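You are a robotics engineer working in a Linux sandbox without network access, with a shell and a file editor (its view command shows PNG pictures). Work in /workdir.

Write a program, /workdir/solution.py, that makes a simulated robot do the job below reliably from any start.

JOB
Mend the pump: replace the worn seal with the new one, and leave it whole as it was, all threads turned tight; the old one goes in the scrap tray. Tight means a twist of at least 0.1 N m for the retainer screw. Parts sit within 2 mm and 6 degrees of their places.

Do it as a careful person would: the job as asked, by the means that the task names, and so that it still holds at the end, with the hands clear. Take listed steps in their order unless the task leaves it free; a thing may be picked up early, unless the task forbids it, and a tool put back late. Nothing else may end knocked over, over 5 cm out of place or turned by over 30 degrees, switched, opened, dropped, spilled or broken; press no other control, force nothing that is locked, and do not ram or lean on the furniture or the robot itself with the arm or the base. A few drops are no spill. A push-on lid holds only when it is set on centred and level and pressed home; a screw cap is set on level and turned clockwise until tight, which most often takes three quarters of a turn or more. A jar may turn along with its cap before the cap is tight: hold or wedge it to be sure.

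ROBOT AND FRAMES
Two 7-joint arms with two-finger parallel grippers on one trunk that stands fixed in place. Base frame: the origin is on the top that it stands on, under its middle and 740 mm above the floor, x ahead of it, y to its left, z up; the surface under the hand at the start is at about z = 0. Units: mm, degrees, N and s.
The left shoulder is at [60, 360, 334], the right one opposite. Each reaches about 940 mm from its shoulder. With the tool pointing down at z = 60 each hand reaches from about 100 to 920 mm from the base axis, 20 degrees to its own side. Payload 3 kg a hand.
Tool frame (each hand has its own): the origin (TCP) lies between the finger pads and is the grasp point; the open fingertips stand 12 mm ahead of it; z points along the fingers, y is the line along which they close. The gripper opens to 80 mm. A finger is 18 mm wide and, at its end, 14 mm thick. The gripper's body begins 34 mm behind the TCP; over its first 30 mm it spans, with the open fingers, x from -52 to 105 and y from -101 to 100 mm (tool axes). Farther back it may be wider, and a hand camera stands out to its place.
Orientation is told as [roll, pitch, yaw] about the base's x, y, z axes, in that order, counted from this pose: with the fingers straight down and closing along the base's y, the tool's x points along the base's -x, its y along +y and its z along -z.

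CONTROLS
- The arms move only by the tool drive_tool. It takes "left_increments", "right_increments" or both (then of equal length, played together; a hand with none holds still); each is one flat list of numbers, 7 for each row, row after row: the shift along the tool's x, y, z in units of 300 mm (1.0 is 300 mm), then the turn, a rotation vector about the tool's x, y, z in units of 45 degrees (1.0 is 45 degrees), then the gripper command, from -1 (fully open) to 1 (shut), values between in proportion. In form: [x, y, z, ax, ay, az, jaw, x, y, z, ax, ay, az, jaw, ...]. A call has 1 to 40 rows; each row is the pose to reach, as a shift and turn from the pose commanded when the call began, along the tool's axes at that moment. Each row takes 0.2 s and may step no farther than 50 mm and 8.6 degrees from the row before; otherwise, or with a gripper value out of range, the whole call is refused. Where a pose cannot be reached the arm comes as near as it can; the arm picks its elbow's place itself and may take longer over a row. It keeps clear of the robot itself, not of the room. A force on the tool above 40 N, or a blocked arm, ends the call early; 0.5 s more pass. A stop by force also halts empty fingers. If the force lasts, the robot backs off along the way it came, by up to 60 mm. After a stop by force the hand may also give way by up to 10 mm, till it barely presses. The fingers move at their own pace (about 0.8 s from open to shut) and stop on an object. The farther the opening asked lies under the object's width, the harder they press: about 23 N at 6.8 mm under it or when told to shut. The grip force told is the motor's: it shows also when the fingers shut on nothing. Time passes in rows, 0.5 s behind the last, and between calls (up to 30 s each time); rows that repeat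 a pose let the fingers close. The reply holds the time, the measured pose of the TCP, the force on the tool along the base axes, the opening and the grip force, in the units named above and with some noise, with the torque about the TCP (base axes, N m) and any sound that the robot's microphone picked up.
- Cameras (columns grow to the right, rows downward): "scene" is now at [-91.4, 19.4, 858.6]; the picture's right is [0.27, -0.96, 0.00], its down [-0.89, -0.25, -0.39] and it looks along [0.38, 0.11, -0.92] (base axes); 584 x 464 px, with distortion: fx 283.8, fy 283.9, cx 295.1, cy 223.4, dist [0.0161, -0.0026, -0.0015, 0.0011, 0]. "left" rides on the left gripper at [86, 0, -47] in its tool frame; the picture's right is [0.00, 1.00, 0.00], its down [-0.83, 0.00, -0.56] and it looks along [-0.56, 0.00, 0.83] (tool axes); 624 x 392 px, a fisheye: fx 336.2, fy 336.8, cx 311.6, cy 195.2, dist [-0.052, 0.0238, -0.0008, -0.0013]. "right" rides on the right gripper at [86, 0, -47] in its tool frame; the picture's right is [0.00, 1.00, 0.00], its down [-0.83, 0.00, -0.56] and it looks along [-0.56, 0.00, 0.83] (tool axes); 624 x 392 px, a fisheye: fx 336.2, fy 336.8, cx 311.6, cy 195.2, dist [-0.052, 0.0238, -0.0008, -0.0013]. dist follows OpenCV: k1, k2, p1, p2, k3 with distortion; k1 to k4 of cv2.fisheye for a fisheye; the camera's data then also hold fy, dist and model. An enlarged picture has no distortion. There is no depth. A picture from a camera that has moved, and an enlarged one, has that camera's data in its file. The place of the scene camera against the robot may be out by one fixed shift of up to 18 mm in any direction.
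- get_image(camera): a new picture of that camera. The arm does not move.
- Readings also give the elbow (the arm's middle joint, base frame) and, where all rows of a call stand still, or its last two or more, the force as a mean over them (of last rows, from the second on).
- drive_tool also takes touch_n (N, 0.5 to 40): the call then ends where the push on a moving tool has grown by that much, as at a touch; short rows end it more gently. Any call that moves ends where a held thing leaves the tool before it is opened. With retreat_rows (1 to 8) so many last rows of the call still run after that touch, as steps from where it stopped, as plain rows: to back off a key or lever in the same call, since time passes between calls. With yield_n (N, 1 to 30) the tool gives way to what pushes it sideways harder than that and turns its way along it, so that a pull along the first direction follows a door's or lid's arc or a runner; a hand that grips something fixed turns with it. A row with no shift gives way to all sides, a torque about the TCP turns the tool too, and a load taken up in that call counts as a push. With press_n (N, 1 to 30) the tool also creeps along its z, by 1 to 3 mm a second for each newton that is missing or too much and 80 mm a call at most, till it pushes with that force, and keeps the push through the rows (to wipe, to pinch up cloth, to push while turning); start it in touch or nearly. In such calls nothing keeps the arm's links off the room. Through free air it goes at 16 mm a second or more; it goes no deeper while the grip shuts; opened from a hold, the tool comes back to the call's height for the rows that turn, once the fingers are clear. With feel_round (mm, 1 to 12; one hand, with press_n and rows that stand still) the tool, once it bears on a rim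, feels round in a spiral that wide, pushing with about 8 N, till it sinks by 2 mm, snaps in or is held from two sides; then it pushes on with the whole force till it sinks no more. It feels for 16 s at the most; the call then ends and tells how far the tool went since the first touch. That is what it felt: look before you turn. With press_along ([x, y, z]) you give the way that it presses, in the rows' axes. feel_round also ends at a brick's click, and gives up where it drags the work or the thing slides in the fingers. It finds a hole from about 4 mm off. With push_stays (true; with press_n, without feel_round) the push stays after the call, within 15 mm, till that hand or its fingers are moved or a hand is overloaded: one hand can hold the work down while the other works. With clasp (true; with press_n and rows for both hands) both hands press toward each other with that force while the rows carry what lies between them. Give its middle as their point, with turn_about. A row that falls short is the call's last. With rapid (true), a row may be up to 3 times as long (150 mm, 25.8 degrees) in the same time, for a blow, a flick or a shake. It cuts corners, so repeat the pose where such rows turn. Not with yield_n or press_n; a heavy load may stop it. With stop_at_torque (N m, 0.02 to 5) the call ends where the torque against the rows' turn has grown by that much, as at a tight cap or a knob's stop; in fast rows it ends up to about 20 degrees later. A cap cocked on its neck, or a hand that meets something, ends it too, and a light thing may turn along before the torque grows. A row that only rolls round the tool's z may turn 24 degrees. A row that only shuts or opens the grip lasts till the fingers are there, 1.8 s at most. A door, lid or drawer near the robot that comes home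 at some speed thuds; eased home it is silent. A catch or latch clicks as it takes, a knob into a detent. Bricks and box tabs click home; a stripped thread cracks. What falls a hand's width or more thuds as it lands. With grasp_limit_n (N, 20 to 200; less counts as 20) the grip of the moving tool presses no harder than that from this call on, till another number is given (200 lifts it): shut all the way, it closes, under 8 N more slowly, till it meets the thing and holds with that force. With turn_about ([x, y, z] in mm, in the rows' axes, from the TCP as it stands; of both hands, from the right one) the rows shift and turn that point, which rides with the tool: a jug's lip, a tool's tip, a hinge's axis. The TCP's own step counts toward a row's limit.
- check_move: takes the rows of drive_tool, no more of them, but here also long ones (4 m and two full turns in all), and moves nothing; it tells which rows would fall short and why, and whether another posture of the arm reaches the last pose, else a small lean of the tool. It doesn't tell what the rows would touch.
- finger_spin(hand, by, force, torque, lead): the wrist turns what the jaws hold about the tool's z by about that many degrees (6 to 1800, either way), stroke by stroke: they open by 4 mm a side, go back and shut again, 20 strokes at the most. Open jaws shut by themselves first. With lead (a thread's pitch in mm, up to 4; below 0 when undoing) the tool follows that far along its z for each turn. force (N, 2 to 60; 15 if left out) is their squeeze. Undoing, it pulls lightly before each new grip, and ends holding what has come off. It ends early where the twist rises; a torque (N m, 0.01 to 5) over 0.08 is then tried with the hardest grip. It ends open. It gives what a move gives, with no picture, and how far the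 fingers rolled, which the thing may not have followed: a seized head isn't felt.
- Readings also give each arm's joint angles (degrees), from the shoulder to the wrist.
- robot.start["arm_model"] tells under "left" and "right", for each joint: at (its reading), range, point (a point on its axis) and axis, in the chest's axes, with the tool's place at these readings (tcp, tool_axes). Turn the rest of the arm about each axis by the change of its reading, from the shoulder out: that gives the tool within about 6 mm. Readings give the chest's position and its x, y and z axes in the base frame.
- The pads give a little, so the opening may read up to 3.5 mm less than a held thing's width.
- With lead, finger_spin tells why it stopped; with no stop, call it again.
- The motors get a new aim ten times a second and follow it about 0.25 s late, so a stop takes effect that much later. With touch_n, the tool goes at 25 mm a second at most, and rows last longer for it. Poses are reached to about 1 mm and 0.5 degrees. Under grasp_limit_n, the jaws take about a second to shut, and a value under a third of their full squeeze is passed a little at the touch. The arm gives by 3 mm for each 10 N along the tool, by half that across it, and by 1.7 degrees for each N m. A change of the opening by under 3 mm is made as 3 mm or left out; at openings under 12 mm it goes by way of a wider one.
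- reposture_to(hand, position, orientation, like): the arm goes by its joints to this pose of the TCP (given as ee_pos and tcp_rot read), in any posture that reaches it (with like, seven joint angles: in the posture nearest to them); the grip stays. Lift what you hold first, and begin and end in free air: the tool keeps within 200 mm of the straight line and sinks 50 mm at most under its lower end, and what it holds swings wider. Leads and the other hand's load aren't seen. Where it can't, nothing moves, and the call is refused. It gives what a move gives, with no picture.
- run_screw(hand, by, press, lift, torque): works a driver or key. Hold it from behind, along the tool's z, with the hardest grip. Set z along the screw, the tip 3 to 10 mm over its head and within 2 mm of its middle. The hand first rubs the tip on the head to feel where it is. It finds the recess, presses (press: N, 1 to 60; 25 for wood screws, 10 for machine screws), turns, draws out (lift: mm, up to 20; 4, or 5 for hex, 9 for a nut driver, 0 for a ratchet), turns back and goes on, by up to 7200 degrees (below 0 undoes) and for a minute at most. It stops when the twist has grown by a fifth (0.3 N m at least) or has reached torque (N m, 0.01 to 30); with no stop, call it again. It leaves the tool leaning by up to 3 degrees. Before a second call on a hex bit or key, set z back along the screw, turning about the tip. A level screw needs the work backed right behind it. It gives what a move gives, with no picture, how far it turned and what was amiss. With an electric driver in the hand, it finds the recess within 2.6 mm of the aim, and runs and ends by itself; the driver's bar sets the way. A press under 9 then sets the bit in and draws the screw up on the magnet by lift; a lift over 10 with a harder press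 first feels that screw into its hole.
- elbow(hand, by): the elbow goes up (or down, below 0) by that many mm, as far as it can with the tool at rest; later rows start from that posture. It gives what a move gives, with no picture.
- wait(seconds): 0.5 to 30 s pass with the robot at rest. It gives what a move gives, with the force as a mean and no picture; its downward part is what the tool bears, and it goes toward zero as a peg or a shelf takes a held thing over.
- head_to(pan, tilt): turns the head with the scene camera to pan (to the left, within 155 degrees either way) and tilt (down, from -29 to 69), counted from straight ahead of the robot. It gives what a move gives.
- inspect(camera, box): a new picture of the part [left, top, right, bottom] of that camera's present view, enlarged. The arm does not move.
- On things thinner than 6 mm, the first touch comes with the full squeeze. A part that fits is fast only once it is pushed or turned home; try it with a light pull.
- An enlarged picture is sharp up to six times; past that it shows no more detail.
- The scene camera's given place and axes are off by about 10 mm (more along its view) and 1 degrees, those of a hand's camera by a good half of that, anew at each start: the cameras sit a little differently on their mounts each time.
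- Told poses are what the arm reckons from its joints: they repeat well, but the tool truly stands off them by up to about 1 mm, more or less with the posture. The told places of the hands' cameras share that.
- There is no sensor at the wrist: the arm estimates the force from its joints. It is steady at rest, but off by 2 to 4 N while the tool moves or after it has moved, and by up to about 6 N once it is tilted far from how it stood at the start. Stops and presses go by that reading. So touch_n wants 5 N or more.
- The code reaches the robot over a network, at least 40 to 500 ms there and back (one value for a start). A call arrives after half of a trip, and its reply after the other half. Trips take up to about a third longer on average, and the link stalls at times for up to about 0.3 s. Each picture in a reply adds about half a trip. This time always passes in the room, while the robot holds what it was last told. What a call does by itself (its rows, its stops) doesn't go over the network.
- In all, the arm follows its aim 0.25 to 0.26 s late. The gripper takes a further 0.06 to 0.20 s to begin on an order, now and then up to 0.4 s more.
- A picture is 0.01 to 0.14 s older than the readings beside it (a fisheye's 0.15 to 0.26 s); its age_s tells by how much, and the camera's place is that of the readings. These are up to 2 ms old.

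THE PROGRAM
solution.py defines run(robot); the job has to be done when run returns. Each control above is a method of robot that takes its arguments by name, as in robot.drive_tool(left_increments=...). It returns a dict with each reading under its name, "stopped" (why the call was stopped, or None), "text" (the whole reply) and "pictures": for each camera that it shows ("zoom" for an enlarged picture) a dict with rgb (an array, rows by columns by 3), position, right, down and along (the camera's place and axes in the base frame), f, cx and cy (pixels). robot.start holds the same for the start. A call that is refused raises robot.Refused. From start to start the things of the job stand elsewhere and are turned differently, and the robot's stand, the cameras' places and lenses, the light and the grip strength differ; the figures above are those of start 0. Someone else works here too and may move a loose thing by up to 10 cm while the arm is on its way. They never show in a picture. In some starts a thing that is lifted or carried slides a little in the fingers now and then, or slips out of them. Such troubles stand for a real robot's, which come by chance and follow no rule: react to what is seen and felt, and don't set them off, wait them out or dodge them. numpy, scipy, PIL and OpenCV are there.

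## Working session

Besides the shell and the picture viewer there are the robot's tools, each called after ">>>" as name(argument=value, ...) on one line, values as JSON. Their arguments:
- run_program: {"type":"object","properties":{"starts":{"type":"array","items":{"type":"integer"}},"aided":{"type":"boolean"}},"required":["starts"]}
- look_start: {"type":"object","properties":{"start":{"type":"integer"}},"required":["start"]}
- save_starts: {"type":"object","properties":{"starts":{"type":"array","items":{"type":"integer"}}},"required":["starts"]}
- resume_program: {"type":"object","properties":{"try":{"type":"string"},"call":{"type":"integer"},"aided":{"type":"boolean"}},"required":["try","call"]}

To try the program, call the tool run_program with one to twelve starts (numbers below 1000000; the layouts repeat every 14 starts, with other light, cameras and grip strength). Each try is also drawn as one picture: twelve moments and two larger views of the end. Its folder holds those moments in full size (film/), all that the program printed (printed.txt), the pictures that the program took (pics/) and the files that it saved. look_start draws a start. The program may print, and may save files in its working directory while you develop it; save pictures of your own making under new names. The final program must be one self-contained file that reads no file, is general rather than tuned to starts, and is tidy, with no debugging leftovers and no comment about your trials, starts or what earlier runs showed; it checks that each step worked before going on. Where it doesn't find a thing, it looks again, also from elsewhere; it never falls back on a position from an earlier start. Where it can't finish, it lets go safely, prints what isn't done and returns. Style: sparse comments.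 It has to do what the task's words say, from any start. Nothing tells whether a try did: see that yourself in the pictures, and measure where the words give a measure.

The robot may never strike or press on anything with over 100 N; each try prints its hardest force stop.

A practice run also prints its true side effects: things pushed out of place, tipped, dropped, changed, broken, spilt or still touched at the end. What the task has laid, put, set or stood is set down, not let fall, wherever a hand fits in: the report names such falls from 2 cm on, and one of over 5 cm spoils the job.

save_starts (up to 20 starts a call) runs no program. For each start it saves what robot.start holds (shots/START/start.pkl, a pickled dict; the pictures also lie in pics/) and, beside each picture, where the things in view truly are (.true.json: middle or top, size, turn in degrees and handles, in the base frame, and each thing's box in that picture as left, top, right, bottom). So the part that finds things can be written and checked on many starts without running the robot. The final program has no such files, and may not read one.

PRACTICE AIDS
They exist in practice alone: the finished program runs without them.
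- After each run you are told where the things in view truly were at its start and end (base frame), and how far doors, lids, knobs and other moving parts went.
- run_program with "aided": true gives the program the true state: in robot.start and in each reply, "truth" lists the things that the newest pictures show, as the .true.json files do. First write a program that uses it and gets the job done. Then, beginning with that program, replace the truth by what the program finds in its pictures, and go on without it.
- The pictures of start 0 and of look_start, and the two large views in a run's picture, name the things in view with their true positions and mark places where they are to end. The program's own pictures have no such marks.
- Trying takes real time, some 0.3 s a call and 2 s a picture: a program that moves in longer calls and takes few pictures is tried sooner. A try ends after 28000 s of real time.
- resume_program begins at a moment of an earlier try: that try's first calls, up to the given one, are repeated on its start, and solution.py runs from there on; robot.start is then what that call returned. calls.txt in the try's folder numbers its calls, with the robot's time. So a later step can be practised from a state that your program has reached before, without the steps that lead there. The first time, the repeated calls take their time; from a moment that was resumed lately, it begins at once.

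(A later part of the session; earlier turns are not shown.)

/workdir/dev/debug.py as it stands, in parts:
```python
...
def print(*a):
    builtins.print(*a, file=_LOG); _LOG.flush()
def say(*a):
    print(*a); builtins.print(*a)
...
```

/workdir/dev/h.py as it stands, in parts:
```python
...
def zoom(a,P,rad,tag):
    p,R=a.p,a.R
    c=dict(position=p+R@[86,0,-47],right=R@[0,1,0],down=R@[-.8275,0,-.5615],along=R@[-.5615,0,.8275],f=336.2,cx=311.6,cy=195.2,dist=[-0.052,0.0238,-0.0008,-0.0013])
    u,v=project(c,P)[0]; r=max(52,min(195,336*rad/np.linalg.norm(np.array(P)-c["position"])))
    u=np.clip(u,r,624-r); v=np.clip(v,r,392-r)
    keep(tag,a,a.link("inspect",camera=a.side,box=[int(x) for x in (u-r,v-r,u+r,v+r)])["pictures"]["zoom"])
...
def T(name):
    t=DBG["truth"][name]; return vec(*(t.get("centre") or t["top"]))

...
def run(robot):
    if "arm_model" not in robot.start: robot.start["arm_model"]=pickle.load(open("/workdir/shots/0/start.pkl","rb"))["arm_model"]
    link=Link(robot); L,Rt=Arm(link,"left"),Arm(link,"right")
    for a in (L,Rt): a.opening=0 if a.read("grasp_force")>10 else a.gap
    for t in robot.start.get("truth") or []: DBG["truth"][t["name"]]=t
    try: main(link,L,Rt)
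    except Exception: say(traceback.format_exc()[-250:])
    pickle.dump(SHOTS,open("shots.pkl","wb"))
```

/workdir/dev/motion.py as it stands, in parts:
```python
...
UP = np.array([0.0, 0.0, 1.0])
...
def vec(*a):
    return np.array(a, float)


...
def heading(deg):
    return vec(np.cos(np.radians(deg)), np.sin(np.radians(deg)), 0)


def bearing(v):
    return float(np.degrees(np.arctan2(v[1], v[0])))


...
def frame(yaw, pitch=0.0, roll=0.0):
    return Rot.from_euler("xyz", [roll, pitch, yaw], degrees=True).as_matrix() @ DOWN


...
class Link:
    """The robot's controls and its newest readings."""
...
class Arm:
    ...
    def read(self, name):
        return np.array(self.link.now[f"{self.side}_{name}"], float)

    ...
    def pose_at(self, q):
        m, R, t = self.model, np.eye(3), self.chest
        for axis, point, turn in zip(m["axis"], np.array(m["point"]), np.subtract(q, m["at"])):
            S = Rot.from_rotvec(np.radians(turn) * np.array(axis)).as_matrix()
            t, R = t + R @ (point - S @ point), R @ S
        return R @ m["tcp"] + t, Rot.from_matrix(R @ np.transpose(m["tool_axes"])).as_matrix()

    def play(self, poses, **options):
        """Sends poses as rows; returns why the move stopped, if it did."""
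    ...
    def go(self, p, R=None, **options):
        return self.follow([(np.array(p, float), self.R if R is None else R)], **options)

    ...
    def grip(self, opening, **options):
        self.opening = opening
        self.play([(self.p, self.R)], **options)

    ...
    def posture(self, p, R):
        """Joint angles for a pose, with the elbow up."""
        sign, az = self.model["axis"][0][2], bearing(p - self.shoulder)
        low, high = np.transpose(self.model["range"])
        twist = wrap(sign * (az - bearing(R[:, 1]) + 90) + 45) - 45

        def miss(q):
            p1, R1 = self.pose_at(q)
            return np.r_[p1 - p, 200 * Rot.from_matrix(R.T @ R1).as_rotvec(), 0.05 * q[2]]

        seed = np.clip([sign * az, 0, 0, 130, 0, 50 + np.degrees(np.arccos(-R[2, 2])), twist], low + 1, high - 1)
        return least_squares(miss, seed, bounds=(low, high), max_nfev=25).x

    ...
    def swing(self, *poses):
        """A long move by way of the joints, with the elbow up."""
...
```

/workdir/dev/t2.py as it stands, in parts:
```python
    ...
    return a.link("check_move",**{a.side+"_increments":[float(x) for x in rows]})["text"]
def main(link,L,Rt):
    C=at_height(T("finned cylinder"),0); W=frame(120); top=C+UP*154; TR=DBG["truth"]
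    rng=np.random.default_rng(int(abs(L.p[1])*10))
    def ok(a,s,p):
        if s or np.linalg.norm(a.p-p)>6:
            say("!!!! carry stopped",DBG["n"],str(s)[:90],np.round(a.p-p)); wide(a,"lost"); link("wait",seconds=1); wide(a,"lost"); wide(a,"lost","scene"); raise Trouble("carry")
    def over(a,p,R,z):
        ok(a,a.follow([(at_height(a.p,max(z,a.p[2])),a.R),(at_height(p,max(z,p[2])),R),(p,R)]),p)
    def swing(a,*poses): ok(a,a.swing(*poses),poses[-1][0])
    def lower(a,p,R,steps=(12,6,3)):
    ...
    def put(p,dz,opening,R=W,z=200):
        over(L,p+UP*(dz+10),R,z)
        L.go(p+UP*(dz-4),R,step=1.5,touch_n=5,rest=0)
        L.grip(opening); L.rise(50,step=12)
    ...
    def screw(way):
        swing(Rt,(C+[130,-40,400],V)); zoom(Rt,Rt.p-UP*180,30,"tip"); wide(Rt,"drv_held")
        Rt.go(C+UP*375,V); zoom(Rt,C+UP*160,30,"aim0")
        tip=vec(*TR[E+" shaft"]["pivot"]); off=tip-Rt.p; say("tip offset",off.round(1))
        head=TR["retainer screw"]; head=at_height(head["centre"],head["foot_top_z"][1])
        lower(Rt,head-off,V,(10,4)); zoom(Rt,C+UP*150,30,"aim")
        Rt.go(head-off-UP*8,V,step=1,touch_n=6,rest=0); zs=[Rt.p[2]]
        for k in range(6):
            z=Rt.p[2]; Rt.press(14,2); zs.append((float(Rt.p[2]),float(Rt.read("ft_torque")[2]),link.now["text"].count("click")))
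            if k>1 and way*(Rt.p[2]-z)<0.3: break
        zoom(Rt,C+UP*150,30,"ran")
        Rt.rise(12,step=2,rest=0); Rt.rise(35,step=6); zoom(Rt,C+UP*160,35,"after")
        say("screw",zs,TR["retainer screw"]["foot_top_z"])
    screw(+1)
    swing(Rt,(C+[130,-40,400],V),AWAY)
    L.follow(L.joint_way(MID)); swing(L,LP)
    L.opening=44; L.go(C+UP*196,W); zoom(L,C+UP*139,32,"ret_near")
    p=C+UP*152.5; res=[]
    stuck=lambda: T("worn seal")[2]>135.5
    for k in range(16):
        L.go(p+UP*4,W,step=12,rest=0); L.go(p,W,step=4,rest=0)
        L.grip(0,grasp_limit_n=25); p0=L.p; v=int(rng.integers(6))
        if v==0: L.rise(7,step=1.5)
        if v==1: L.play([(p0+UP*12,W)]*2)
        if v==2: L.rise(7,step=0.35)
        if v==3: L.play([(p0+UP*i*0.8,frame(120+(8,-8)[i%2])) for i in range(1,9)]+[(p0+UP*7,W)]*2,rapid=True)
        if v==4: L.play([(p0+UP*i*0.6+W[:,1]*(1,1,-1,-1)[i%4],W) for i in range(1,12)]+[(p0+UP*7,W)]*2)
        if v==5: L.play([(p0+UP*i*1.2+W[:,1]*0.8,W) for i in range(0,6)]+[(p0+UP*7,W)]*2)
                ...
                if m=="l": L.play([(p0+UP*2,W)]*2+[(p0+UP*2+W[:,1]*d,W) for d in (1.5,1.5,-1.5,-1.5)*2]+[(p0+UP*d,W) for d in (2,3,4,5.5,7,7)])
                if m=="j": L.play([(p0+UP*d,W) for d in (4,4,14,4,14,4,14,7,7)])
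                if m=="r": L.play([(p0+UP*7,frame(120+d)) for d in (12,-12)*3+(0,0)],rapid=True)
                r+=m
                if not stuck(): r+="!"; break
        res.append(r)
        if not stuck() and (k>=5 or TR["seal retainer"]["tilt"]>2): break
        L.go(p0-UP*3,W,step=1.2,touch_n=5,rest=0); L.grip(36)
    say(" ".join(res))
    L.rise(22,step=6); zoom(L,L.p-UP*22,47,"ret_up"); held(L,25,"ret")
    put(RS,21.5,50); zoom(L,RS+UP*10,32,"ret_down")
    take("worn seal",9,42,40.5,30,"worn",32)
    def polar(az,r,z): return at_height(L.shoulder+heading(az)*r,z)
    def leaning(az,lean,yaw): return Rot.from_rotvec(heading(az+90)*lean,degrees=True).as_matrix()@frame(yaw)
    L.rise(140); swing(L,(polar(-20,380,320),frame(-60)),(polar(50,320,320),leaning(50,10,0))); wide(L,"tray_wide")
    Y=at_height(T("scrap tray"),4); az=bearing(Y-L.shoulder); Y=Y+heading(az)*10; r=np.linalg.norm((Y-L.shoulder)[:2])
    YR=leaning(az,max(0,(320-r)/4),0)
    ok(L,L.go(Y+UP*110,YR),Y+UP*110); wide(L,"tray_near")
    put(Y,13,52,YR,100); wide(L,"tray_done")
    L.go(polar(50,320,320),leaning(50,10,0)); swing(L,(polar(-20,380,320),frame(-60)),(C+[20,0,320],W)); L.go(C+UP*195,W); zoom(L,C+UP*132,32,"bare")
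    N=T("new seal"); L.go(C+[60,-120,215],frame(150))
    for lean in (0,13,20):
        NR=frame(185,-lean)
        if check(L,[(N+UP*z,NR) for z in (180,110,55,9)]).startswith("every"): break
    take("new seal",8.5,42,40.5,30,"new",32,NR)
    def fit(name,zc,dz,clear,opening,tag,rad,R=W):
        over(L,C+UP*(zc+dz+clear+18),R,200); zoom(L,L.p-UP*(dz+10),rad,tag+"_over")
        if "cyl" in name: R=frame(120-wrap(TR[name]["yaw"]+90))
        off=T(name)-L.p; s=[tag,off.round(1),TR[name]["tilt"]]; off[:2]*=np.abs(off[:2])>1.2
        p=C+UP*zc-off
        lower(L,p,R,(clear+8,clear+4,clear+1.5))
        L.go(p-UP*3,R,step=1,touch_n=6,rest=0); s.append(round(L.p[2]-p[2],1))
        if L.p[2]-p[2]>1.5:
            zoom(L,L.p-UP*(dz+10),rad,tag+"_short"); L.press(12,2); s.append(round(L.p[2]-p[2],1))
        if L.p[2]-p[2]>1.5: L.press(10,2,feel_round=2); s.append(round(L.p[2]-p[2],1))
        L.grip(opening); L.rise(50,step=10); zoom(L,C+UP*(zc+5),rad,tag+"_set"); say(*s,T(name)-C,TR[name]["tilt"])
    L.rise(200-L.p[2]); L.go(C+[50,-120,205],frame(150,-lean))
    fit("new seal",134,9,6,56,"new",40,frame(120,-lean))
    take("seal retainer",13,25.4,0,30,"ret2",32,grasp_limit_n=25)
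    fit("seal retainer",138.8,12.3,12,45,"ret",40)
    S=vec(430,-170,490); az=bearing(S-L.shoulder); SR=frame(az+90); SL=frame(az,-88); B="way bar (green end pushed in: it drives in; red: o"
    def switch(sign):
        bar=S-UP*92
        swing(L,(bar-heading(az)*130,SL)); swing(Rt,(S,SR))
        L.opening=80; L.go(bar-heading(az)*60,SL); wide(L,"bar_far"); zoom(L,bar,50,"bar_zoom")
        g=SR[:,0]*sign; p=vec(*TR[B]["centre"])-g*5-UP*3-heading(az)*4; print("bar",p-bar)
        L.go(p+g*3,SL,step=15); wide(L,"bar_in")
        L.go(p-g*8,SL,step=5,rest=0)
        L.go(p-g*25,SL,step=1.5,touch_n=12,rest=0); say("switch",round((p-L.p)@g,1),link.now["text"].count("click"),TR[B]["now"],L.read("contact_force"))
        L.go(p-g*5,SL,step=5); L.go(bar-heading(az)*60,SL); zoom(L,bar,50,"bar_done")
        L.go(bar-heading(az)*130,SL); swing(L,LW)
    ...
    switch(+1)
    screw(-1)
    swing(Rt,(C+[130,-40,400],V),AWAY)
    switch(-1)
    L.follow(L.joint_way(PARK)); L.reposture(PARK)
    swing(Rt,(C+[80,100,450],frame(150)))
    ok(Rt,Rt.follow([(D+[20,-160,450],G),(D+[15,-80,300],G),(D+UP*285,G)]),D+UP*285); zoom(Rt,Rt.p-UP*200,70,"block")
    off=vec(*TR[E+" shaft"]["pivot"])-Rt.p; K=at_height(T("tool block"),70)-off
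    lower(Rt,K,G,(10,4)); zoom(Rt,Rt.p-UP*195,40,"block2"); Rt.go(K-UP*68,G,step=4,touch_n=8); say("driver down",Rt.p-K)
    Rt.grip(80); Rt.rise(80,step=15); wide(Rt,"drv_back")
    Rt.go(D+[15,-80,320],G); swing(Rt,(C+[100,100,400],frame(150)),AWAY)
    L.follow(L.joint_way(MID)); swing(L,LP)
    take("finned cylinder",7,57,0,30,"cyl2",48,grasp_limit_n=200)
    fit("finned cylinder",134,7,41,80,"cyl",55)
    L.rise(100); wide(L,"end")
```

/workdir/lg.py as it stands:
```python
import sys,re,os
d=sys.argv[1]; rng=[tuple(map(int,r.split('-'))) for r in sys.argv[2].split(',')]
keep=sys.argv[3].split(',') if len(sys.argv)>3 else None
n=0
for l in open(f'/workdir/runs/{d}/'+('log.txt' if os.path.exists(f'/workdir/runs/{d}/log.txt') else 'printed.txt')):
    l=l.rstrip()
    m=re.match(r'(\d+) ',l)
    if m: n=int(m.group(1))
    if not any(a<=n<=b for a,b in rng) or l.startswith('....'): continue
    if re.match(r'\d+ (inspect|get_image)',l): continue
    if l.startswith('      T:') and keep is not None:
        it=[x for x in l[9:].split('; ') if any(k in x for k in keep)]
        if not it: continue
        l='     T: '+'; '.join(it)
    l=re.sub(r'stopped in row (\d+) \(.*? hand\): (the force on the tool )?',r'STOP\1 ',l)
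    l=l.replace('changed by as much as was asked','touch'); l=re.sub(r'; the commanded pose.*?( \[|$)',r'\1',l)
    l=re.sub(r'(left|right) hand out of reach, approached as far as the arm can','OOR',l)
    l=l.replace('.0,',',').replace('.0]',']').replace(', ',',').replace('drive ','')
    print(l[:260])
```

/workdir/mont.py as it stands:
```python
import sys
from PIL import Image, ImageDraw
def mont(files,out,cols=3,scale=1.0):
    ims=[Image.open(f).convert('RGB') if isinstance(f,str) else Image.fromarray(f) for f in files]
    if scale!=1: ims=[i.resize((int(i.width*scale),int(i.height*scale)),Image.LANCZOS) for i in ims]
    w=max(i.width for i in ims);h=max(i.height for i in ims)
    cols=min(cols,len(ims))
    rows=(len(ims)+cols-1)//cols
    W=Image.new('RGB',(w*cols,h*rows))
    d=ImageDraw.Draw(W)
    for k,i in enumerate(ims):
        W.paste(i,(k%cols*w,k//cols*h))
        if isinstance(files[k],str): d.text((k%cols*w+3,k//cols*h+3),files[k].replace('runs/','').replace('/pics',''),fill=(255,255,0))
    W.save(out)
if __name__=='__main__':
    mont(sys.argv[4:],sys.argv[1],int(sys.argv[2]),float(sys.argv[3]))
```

```bash
cd /workdir && cat > tags.py <<'E'
import pickle,sys
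from mont import mont
# usage: tags.py run1,run2 tag1,tag2 cols scale
ims=[]
for r in sys.argv[1].split(','):
    S=pickle.load(open(f'runs/{r}/shots.pkl','rb'))
    s=[s for s in S if s['tag'] in sys.argv[2].split(',')]
    print(r,[(x['tag'],x['n']) for x in s]); ims+=[x['pic']['rgb'] for x in s]
mont(ims,'pics/m.png',int(sys.argv[3]),float(sys.argv[4]))
E
python3 tags.py 016_start14 bar_far,bar_zoom,bar_in,bar_done 4 0.7;  python3 lg.py 016_start14 186-246 "way bar" | cut -c1-190; python3 lg.py 016_start26 138-148 zzz
```

```text
016_start14 [('bar_far', 193), ('bar_zoom', 194), ('bar_in', 196), ('bar_done', 201), ('bar_far', 230), ('bar_zoom', 231), ('bar_in', 233), ('bar_done', 238)]
186 l 334.3 [408.1,111.2,425.3] [0.1,-0.3,-73] F [-1,-1.9,1.1] Tz -0.05 g 44.9 0.0 q [32,-24,3,130,2,74,-39]
187 l 336.6 [442.5,181.8,462.9] [-0.1,0.1,-25.1] F [-1.8,-0.7,0] Tz -0.04 g 44.9 0.0 q [20,-25,4,125,2,80,-2]
188 l 342.0 [355,-63.2,397.4] [-1.7,-87.7,-53.4] F [-4.2,2.3,0.2] Tz 0.24 g 44.9 0.1 q [-18,-79,77,153,164,47,-94]
189 repos l 342.9 [354.9,-63.3,397.4] [-0.2,-87.7,-54.9] F [-4.2,2.5,0] Tz 0.23 g 44.9 0.0 q [-18,-79,77,153,164,47,-94]
190 r 345.5 [430.1,-169.9,490] [0.1,0,35] F [1.1,-0.7,-1.5] Tz 0.02 g 42.0 21.9 q [4,-27,18,121,8,85,-16]
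191 repos r 347.1 [430.1,-170.2,489.6] [0,0,35] F [-0.2,-1.6,-1.9] Tz -0.01 g 42.0 21.9 q [26,-26,1,122,0,84,-8]
192 l 348.6 [361.8,-73,398.4] [0.2,-87.7,-55.4] F [-5.5,3.6,-0.3] Tz 0.2 g 79.9 0.1 q [-22,-85,79,151,164,49,-87]   ["OOR: row 1 (row 1: the arm would meet the robot's body; short by 6.0 mm 
bar [-3.18803726  3.14139976  0.        ]
195 l 350.1 [361.8,-73,398.4] [-0.1,-87.7,-55.1] F [-5.2,3.7,-0.3] Tz 0.18 g 79.9 0.0 q [-22,-85,79,151,164,49,-87]   ["OOR: row 1 (row 1: the arm would meet the robot's body; short by 7.0 m
197 l 351.4 [361.8,-73,398.4] [-0.1,-87.7,-55.1] F [-5.4,3.7,-0.5] Tz 0.19 g 79.9 0.0 q [-22,-85,79,151,164,49,-87]   ["OOR: row 1 (row 1: the arm would meet the robot's body; short by 5.0 m
198 l 352.9 [363.1,-73.4,398.2] [-0.2,-87.7,-55] F [-6.5,1.1,0.3] Tz 0.56 g 79.9 0.1 q [-22,-84,78,151,164,49,-88] {'touch_n': 12}  ["OOR: row 4 (row 4: the arm would meet the robot's body; 
switch 1.2 0 -5.0 [-6.5  1.1  0.3]
199 l 353.8 [363.1,-73.4,398.2] [-0.1,-87.7,-55.1] F [-6.6,0.9,0.1] Tz 0.57 g 79.9 0.1 q [-22,-84,78,151,164,49,-88]   ["OOR: row 1 (row 1: the arm would meet the robot's body; short by 5.0 
200 l 354.7 [363.1,-73.4,398.2] [-0.1,-87.7,-55.1] F [-6.7,1.1,0.1] Tz 0.57 g 79.9 0.0 q [-22,-84,78,151,164,49,-88]   ["OOR: row 1 (row 1: the arm would meet the robot's body; short by 14.0
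202 l 356.2 [355.6,-64.5,398.1] [0.1,-87.7,-55.2] F [-3.3,2.4,-1.4] Tz 0.24 g 79.9 0.1 q [-20,-85,78,153,164,49,-87]
203 repos l 357.4 [355.7,-64.2,398.1] [0.5,-87.7,-55.6] F [-3.5,1.9,-1.7] Tz 0.25 g 79.9 0.1 q [-18,-78,76,153,164,47,-95]
204 l 361.1 [442,182.7,463] [-0.2,0.1,-24.9] F [-0.5,-1.2,0.2] Tz -0.01 g 79.9 0.0 q [-50,-50,51,122,36,94,-34]
205 repos l 364.2 [442,182.7,462.4] [-0.1,0.3,-24.8] F [-0.2,-2.2,0.1] Tz -0.02 g 79.9 0.0 q [25,-25,0,125,0,80,0]
206 r 366.9 [320.6,-79.7,400.2] [0,-0.1,89.9] F [-0.9,-0.6,-2.5] Tz -0.02 g 41.9 21.7 q [42,-32,4,140,2,72,-45]
209 r 369.6 [189.6,-40.7,375.4] [0.2,0.1,90.2] F [1.1,-0.8,-2.4] Tz -0.08 g 41.9 21.8 q [50,-40,15,148,10,72,-32]
tip offset [  -0.6   -1.3 -191.4]
211 r 371.4 [190.4,-38.2,357.1] [-0.3,0,89.7] F [0.6,-1.7,-1.7] Tz 0.0 g 41.9 22.7 q [50,-39,16,150,11,68,-31]
212 r 372.6 [190.8,-39.1,352] [0.2,0.1,90] F [0.8,-1,-1.4] Tz -0.03 g 41.9 22.0 q [50,-39,16,150,11,68,-32]
214 r 375.7 [190.3,-38.3,345.6] [0.2,0.2,90] F [1.1,0.1,-0.6] Tz 0.0 g 41.9 22.5 q [50,-38,16,151,11,67,-32] {'touch_n': 6} STOP10 touch
215 r 378.5 [191.2,-37.5,344.5] [0,-0.5,88.5] F [-1.4,-0.3,9.9] Tz -1.0 g 42.8 21.6 q [50,-39,16,152,11,66,-30] {'press_n': 14}
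216 r 381.2 [191.2,-37.5,344.5] [0,-0.4,88] F [-0.3,-0.5,12.6] Tz -1.06 g 42.8 21.7 q [50,-39,16,152,11,66,-30] {'press_n': 14}  ['heard: click']
217 r 383.9 [191,-37.5,344.5] [-0.1,-0.5,88.1] F [-0.3,-0.5,12.5] Tz -1.03 g 42.8 22.2 q [50,-39,16,152,11,66,-30] {'press_n': 14}
219 r 386.1 [190.6,-38.3,349.6] [-0.1,0,90.4] F [1.2,-1.2,-2] Tz 0.03 g 42.8 21.8 q [50,-39,16,151,11,67,-32]
220 r 388.2 [190.2,-38.7,385.4] [-0.1,-0.1,90.2] F [0.5,0.2,-2.7] Tz 0.0 g 42.8 21.9 q [50,-40,15,146,10,73,-32]
screw [np.float64(345.6),(344.5,-1,0),(344.5,-1.06,1),(344.5,-1.03,0)] [130,156]
222 repos r 390.0 [190.1,-38.8,385.2] [-0.1,0,90.2] F [1,-0.2,-2.6] Tz 0.03 g 42.8 22.4 q [66,-39,1,147,1,72,-23]
223 r 393.9 [480.2,-420.4,399.5] [0.1,-0.1,34.7] F [0.8,-1,-2.8] Tz 0.03 g 42.1 21.8 q [31,-29,-33,133,-16,73,-29]
224 repos r 396.0 [480.4,-420.5,399.2] [-0.1,-0.1,34.4] F [0.3,0.3,-2.5] Tz -0.01 g 42.1 22.3 q [-8,-24,-1,134,0,70,-42]
225 l 401.4 [355.6,-63.3,398.8] [-0.2,-87.8,-55.1] F [-3.6,1.8,-0.8] Tz 0.26 g 79.9 0.0 q [-20,-85,78,153,164,49,-87]
226 repos l 402.7 [355.5,-63.4,398.5] [1.9,-87.7,-57.1] F [-3.7,1.3,0.3] Tz 0.24 g 79.9 0.0 q [-18,-76,76,153,164,46,-96]
227 r 405.3 [428.1,-169.9,491.2] [0.3,0.2,35.3] F [1,-0.8,-3] Tz 0.04 g 42.1 22.2 q [4,-27,18,121,8,85,-16]
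228 repos r 406.8 [428.6,-170.1,491.5] [0.2,0.1,35.2] F [-0.1,-0.6,-2.7] Tz 0.04 g 42.1 22.0 q [26,-26,1,122,0,84,-8]
229 l 407.9 [367.1,-77.2,397.5] [0.7,-87.7,-56] F [-6.6,2.5,-0.2] Tz 0.42 g 79.9 0.0 q [-22,-79,78,150,164,48,-93]   ['OOR: row 2 (row 2: joint 5 at its end (1 is at the shoulder); short by 
bar [-13.38935744  -3.58034361   1.        ]
232 l 409.5 [367.1,-77,397.5] [0.7,-87.7,-55.9] F [-6.5,2.5,-0.3] Tz 0.41 g 79.9 0.0 q [-22,-79,78,150,164,48,-93]   ["OOR: row 1 (row 1: the arm would meet the robot's body; short by 7.0 mm
234 l 410.7 [367.1,-77,397.5] [0.7,-87.7,-55.9] F [-6.6,2.5,-0.4] Tz 0.43 g 79.9 0.1 q [-22,-79,78,150,164,48,-93]   ["OOR: row 1 (row 1: the arm would meet the robot's body; short by 4.0 mm
235 l 412.0 [367.1,-77,397.5] [0.7,-87.7,-55.9] F [-6.6,2.5,-0.2] Tz 0.42 g 79.9 0.2 q [-22,-79,78,150,164,48,-93] {'touch_n': 12}  ["OOR: row 3 (row 3: the arm would meet the robot's body; 
switch -14.7 0 -5.0 [-6.6  2.5 -0.2]
236 l 412.9 [367.1,-77,397.5] [0.7,-87.7,-56] F [-6.6,2.5,-0.4] Tz 0.42 g 79.9 0.0 q [-22,-79,78,150,164,48,-93]   ["OOR: row 1 (row 1: the arm would meet the robot's body; short by 5.0 mm a
237 l 413.9 [367.1,-77,397.5] [0.7,-87.7,-55.9] F [-6.7,2.5,-0.4] Tz 0.44 g 79.9 0.0 q [-22,-79,78,150,164,48,-93]   ["OOR: row 1 (row 1: the arm would meet the robot's body; short by 13.0 m
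239 l 415.3 [356,-63.5,398.2] [1,-87.7,-56.2] F [-4.9,1.1,-1.4] Tz 0.41 g 79.9 0.1 q [-19,-80,77,153,164,48,-93]
240 repos l 416.5 [355.9,-63.6,398] [1,-87.7,-56.3] F [-5,1.3,-0.8] Tz 0.38 g 79.9 0.1 q [-18,-75,76,153,164,46,-97]
241 l 420.2 [441.8,182.9,463.7] [0.1,0,-24.8] F [-1.4,-1.9,0.4] Tz -0.05 g 79.9 0.1 q [-49,-49,50,122,36,94,-33]
242 repos l 423.2 [442,182.6,463.8] [0.2,0.1,-24.8] F [-1.5,-0.5,1.7] Tz 0.07 g 79.9 0.1 q [25,-25,0,125,0,80,0]
243 l 426.6 [98,350.9,628.3] [-35.4,29.7,-69.9] F [-0.4,-1.3,0.5] Tz -0.12 g 79.9 0.0 q [30,-51,-8,116,8,159,-27]
244 repos l 428.1 [98.8,349.9,629.3] [-35,30,-69.7] F [-0.6,-0.1,0.3] Tz -0.06 g 79.9 0.1 q [15,-50,0,115,0,160,-45]
245 r 432.4 [268.5,60,450.1] [0,-0.2,149.8] F [1.5,-0.7,-1.6] Tz 0.02 g 42.1 23.0 q [53,-17,9,119,3,77,-89]
246 r 435.8 [209.8,389.4,284.2] [-0.1,-0.2,-179.6] F [1,-1.7,-1.8] Tz 0.09 g 42.1 21.7 q [71,46,14,57,-10,78,-98]
138 l 261.4 [305.3,9.6,323.9] [0.1,-0.2,-169.3] F [0,0.3,2.2] Tz 0.03 g 51.5 0.1 q [21,-24,32,141,14,60,-126]
139 l 264.2 [159.9,-89.5,319.7] [0,-0.1,120] F [1.1,1.1,0.4] Tz -0.07 g 51.5 0.1 q [41,-17,35,136,11,59,-171]
140 repos l 266.1 [159.9,-89.5,319.7] [-0.1,-0.1,120.1] F [0.4,0.6,0.4] Tz 0.03 g 51.5 0.0 q [76,-14,1,136,0,58,-163]
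141 l 267.9 [139.5,-90.3,194.6] [0,-0.1,120.1] F [0.5,0.5,0.7] Tz -0.06 g 51.5 0.2 q [77,-3,3,145,0,38,-160]
143 l 269.6 [181.7,-172.4,209.4] [0,0.1,140.6] F [1.2,-0.1,1.5] Tz -0.02 g 51.5 0.0 q [75,9,2,127,-1,44,-142]   ['OOR: row 4 (row 4: the arm would meet the other arm; short by 25.0 mm and 6.0 degrees)']
147 l 271.3 [181.2,-172.8,209.3] [0,0,140.4] F [0.9,0.7,1.4] Tz -0.02 g 59.5 0.0 q [75,9,3,127,-1,44,-142]   ['OOR: row 1 (row 1: the arm would meet the other arm; short by 10.0 mm and 3.0 degrees)']
!!!! carry stopped 147 None [-22. 137.  81.]
```

View /workdir/pics/m.png

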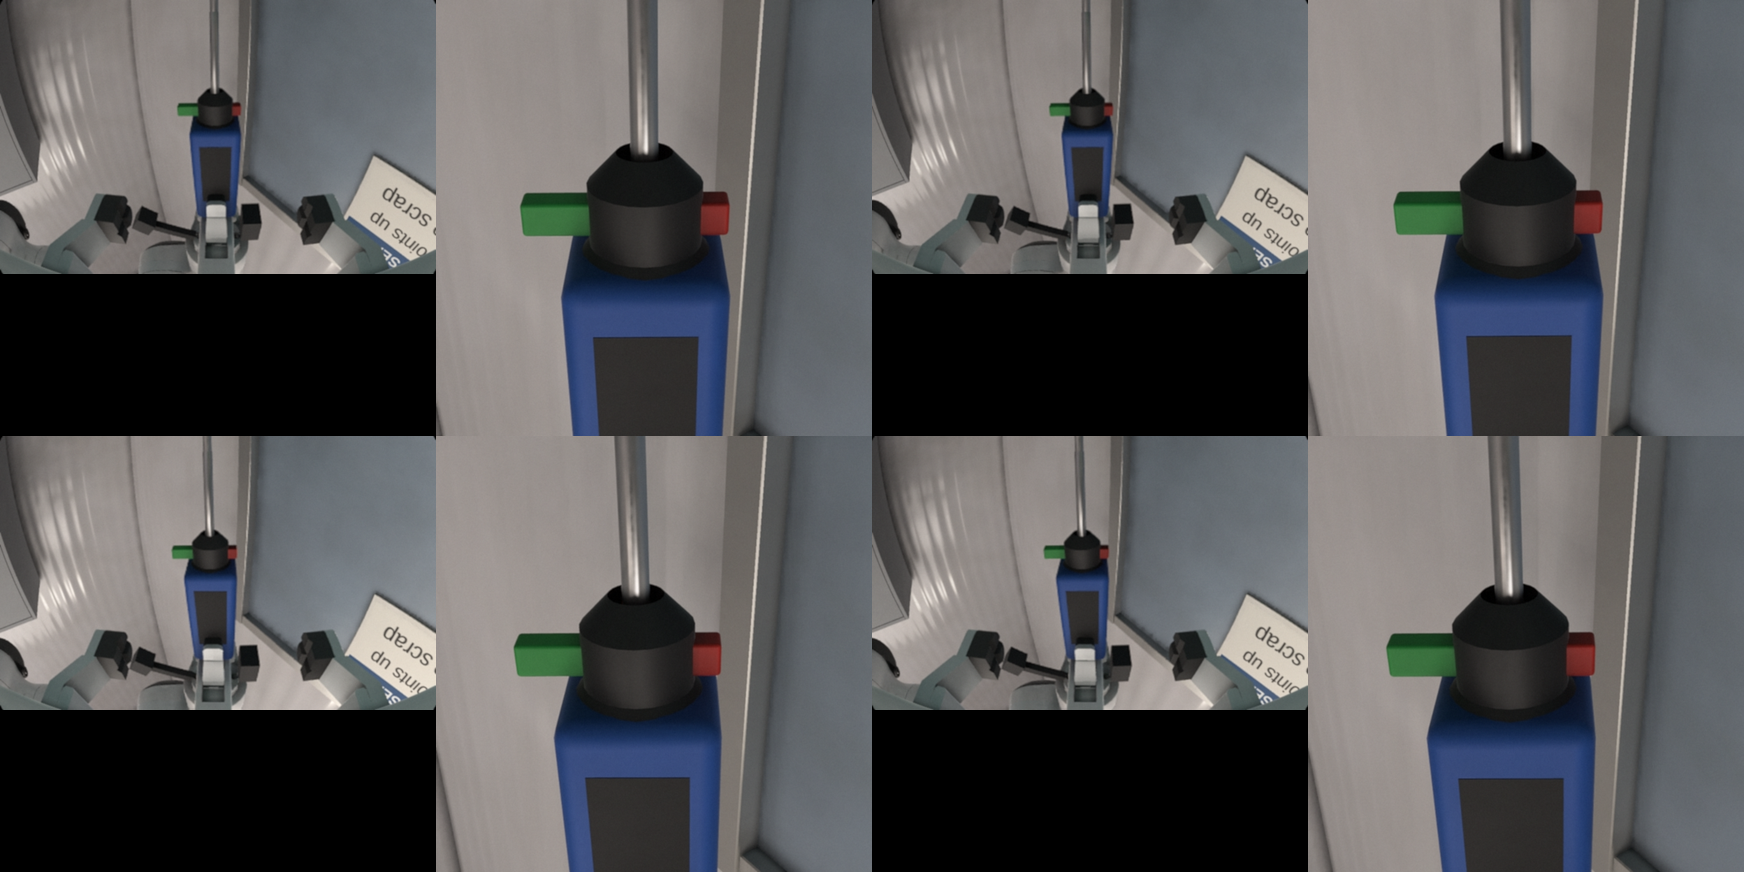

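```bash
cd /workdir && sed -i 's/50 + np.degrees(np.arccos(-R\[2, 2\]))/50/' dev/motion.py && cat > off.py <<'E'
import pickle
exec(open('/workdir/dev/motion.py').read())
class Rb: start=pickle.load(open('/workdir/shots/0/start.pkl','rb'))
link=Link(Rb); L,Rt=Arm(link,'left'),Arm(link,'right')
np.set_printoptions(suppress=True,precision=1,linewidth=150)
E
python3 - <<'E'
from off import *
import time
for p in [(450,-20,430),(450,60,430),(400,0,430)]:
  for yaw in (-90,-110,-125):
    R=frame(yaw,-88); t=time.time()
    o=[]
    for back in (0,130):
        P=vec(*p)-R[:,2]*back; q=L.posture(P,R); o+=[q.round(), round(np.linalg.norm(L.pose_at(q)[0]-P),1)]
    print(p,yaw,*o,round(time.time()-t,2))
  print('  R',Rt.posture(vec(*p)+UP*92,frame(-20)))
E
python3 lg.py 016_start16 246-256 "electric,block" | cut -c1-220; python3 lg.py 016_start14 30-62 zzz | sed -e 's/ F \[[^]]*\] Tz [-0-9.]*//' | cut -c1-150
```

```text
(450, -20, 430) -90 [  28.  -13.   -0.  140.  107.   66. -130.] 0.0 [   8.  -21.   -0.  147.   93.   82. -127.] 0.0 0.04
(450, -20, 430) -110 [  22.   -2.   -0.  129.   90.   87. -127.] 0.0 [   5.   -0.   -0.  126.   80.  101. -127.] 0.0 0.03
(450, -20, 430) -125 [  21.    6.   -0.  118.   80.  100. -126.] 0.0 [   7.   14.   -0.  107.   73.  113. -125.] 0.1 0.05
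  R [41.1 -7.   0.  98.7  0.  88.3 61.1]
(450, 60, 430) -90 [  16.  -18.   -0.  146.   99.   76. -128.] 0.0 [  -6.  -21.   -0.  148.   85.   94. -127.] 0.0 0.05
(450, 60, 430) -110 [  12.   -6.   -0.  133.   84.   95. -128.] 0.0 [  -5.   -0.   -0.  126.   73.  109. -129.] 0.0 0.04
(450, 60, 430) -125 [  12.    3.   -0.  122.   74.  108. -128.] 0.0 [  -2.   13.   -0.  108.   67.  120. -128.] 0.0 0.04
  R [47.1  3.5 -0.  86.2  0.  90.3 67.1]
(400, 0, 430) -90 [  30.  -22.   -0.  149.  107.   65. -130.] 0.0 [   5.  -31.   -0.  156.   91.   85. -125.] 0.0 0.05
(400, 0, 430) -110 [  23.  -11.   -0.  139.   90.   87. -128.] 0.0 [   3.   -9.   -0.  136.   78.  102. -128.] 0.0 0.04
(400, 0, 430) -125 [  21.   -2.   -0.  129.   80.  100. -128.] 0.0 [   6.    6.   -0.  118.   71.  113. -128.] 0.0 0.03
  R [ 46.6 -11.    0.  103.    0.   88.   66.6]
247 r 410.6 [210,340.5,270.5] [0,0.1,-179.9] F [-0.5,0.3,-1.2] Tz 0.14 g 41.8 26.1 q [70,34,11,80,-7,67,-99]
     T: electric cross ([211,340,232],-90,0)
248 r 411.5 [209.9,340,265.3] [0.2,-0.4,-179.9] F [-0.6,0.5,-1.3] Tz 0.23 g 41.8 25.5 q [69,34,11,80,-7,67,-99]
     T: electric cross ([210,340,227],-90,1)
250 r 414.2 [209.7,339.8,251.4] [0.1,-0.3,-179.9] F [0,0.5,-0.1] Tz 0.11 g 41.8 26.0 q [50,40,38,80,-25,68,-89] {'touch_n': 8} STOP6 touch
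     T: electric cross ([210,340,213],-90,1)
driver down [ 0.  -0.4 -9.4]
251 r 415.5 [209.8,339.8,251.4] [0.1,-0.3,-179.9] F [-0.2,0.6,2.2] Tz 0.1 g 80.0 0.1 q [50,40,38,80,-25,68,-89]
     T: electric cross ([211,343,159],-86,2)
252 r 417.7 [209.2,339.6,331.6] [0.1,-0.3,-179.9] F [-0.2,-0.5,-0.1] Tz 0.2 g 80.0 0.1 q [51,37,39,73,-23,78,-91]
254 r 419.3 [226.2,259.8,319.3] [-0.1,0,179.8] F [-1.1,2.8,0.5] Tz 0.08 g 80.0 0.0 q [38,22,43,98,-16,67,-95]
255 repos r 421.2 [226.2,259.3,318.8] [0,0.2,179.8] F [0,1.7,-0.3] Tz 0.17 g 80.0 0.1 q [73,17,2,98,-1,65,-104]
256 r 426.8 [480,-419.7,398.7] [0.3,0,35.1] F [-0.6,2,1.3] Tz 0.18 g 80.0 0.0 q [21,-27,-25,133,-11,72,-33]
30 r 61.4 [211.4,390.3,197.8] [0,0,-179.9] g 79.9 0.1 q [47,66,62,61,-55,80,-81]
31 r 63.2 [211.4,390.3,197.7] [0,0,-179.9] g 41.9 22.7 q [47,66,62,61,-55,80,-81] {'grasp_limit_n': 200}
32 r 66.1 [211.3,390,277.9] [0,0,-179.9] g 41.9 21.7 q [49,63,66,54,-54,88,-84]
34 reposture_to REFUSED it found no way there; nothing moved
35 r 68.4 [225.5,310.3,299.7] [-0.1,0,179.6] g 41.9 22.1 q [28,51,73,83,-49,81,-78]
36 repos r 71.4 [225.4,310.4,299.2] [0.1,0,179.5] g 41.9 22.5 q [75,27,1,86,-1,68,-103]
37 r 75.9 [320.3,-80.5,448.8] [0,-0.2,90] g 41.9 21.9 q [52,-32,-4,133,-2,79,-41]
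38 r 77.5 [320.8,-80.3,400.5] [0,-0.3,90] g 41.9 22.1 q [53,-32,-5,140,-2,72,-41]
41 r 80.1 [189.2,-40.1,374.6] [-0.1,0.2,90] g 41.9 21.8 q [59,-39,8,148,5,71,-27]
tip offset [-2.000e-01  1.000e-01 -1.916e+02]
43 r 82.2 [190.5,-39.9,351.5] [-0.1,0.3,90] g 41.9 22.1 q [59,-38,8,151,5,67,-27]
44 r 83.3 [190.8,-40.1,346.2] [0.1,-0.3,90] g 41.9 22.2 q [59,-38,8,152,6,66,-27]
46 r 86.3 [190.1,-40.7,339.5] [0,0.1,90] g 41.9 22.2 q [59,-38,8,152,5,65,-27] {'touch_n': 6} STOP10 touch
47 r 89.0 [190.2,-38.7,342.2] [0,0.3,90] g 41.9 22.1 q [59,-37,8,152,5,66,-27] {'press_n': 14}
48 r 91.7 [190.1,-39.1,344.7] [-0.1,-0.1,90] g 41.9 21.7 q [59,-38,8,152,6,66,-27] {'press_n': 14}
49 r 94.4 [190.1,-39.2,344.7] [-0.1,-0.1,90] g 41.9 22.0 q [59,-38,8,152,6,66,-27] {'press_n': 14}
51 r 96.6 [189.8,-40.3,350.4] [0,0,90] g 41.9 21.8 q [59,-38,8,151,5,67,-27]
52 r 98.8 [190.5,-40.3,385.6] [0,0,90] g 41.9 22.1 q [58,-39,8,147,5,72,-27]
screw [np.float64(339.5),(342.2,-0.02,0),(344.7,-0.07,0),(344.7,-0.08,0)] [130,156]
54 r 103.1 [480.4,-419.4,398.8] [0,0.1,34.9] g 41.9 21.6 q [23,-27,-26,133,-12,72,-32]
55 repos r 104.9 [480.5,-419.2,398.5] [-0.3,0.2,34.6] g 41.9 21.5 q [-8,-24,0,134,0,70,-42]
56 l 108.5 [449.9,134.9,467] [0,0.1,-130.1] g 79.8 0.2 q [39,-20,-8,120,-3,80,-98]
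57 l 112.6 [209.5,-40.1,280.1] [-0.1,0,119.8] g 79.8 0.0 q [68,-17,2,145,1,52,-171]
58 l 114.3 [190,-40.8,196.8] [-0.1,0,119.9] g 43.8 0.0 q [68,-8,4,151,1,38,-169]
60 l 116.4 [190.2,-39.2,155.8] [0.5,0.1,120.5] g 43.8 0.0 q [68,-3,4,153,1,30,-169]
61 l 117.3 [189.7,-40.2,152.8] [-0.2,0.1,119.9] g 43.8 0.1 q [68,-2,4,152,0,30,-168]
62 l 118.6 [189.9,-40.3,152.8] [-0.2,0.1,119.9] g 25.1 21.9 q [68,-2,4,152,0,30,-168] {'grasp_limit_n': 25}
```

```bash
cd /workdir && python3 - <<'E'
s=open('dev/t2.py').read()
a=s.index('    for k in range(16):'); b=s.index('    say(" ".join(res))')
s=s[:a]+'''    for k in range(12):
        L.go(p+UP*4,W,step=12,rest=0); L.go(p,W,step=4,rest=0)
        L.grip(0,grasp_limit_n=25); p0=L.p; zoom(L,C+UP*136,32,"ret_grip")
        L.play([(p0+UP*i*0.6+W[:,1]*(1,1,-1,-1)[i%4]*(k%2),W) for i in range(1,12)]+[(p0+UP*z,W) for z in (8,11,14,17,17)])
        zoom(L,C+UP*138,32,"ret_stuck" if stuck() else "ret_free")
        res.append(f"S{TR['worn seal']['tilt']}" if stuck() else "ok")
        if not stuck(): break
        L.go(p0+UP*7,W,step=4,rest=0); L.go(p0-UP*3,W,step=1.2,touch_n=5,rest=0); L.grip(36)
'''+s[b:]
s=s.replace('Y=Y+heading(az)*10;','Y=Y+[7,0,0];').replace('put(Y,13,52,YR,100)','put(Y,13,48,YR,100)')
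s=s.replace('''N=T("new seal"); L.go(C+[60,-120,215],frame(150))''','''N=T("new seal"); via=vec(N[0]+70,C[1]-40,230); L.go(via,frame(185))''')
s=s.replace('for z in (180,110,55,9)]).startswith("every"): break','for z in (180,110,55,9)]).startswith("every"): break\n    L.go(via,NR)')
s=s.replace('L.go(C+[50,-120,205],frame(150,-lean))','L.go(via,NR)')
s=s.replace('S=vec(430,-170,490); az=bearing(S-L.shoulder);','S=vec(390,-10,532); az=-105;')
s=s.replace('heading(az)*130','heading(az)*110')
s=s.replace('swing(L,(bar-heading(az)*110,SL)); swing(Rt,(S,SR))','swing(L,(bar-heading(az)*110,SL)); swing(Rt,(S-[0,100,0],SR)); Rt.go(S,SR)')
s=s.replace('L.go(bar-heading(az)*110,SL); swing(L,LW)','L.go(bar-heading(az)*110,SL); Rt.go(S-[0,100,0],SR); swing(L,LW)')
s=s.replace('''Rt.go(K-UP*68,G,step=4,touch_n=8); say("driver down",Rt.p-K)''','''
    for k in range(5):
        Rt.go(K-UP*68,G,step=3,touch_n=10)
        if Rt.p[2]<K[2]-60: break
    say("driver down",k,Rt.p-K)''').replace('"block2"); \n','"block2")\n')
s=s.replace('zs=[Rt.p[2]]','zs=[float(Rt.p[2])]').replace('def main(link,L,Rt):','def main(link,L,Rt):\n    np.set_printoptions(suppress=True)')
open('dev/t2.py','w').write(s)
s=open('dev/h.py').read().replace('say(traceback.format_exc()[-250:])','print(traceback.format_exc()); say(traceback.format_exc()[-80:])')
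open('dev/h.py','w').write(s)
E
cat dev/motion.py dev/debug.py dev/h.py dev/t2.py > solution.py; python3 -m py_compile solution.py
```

```text
(no output)
```

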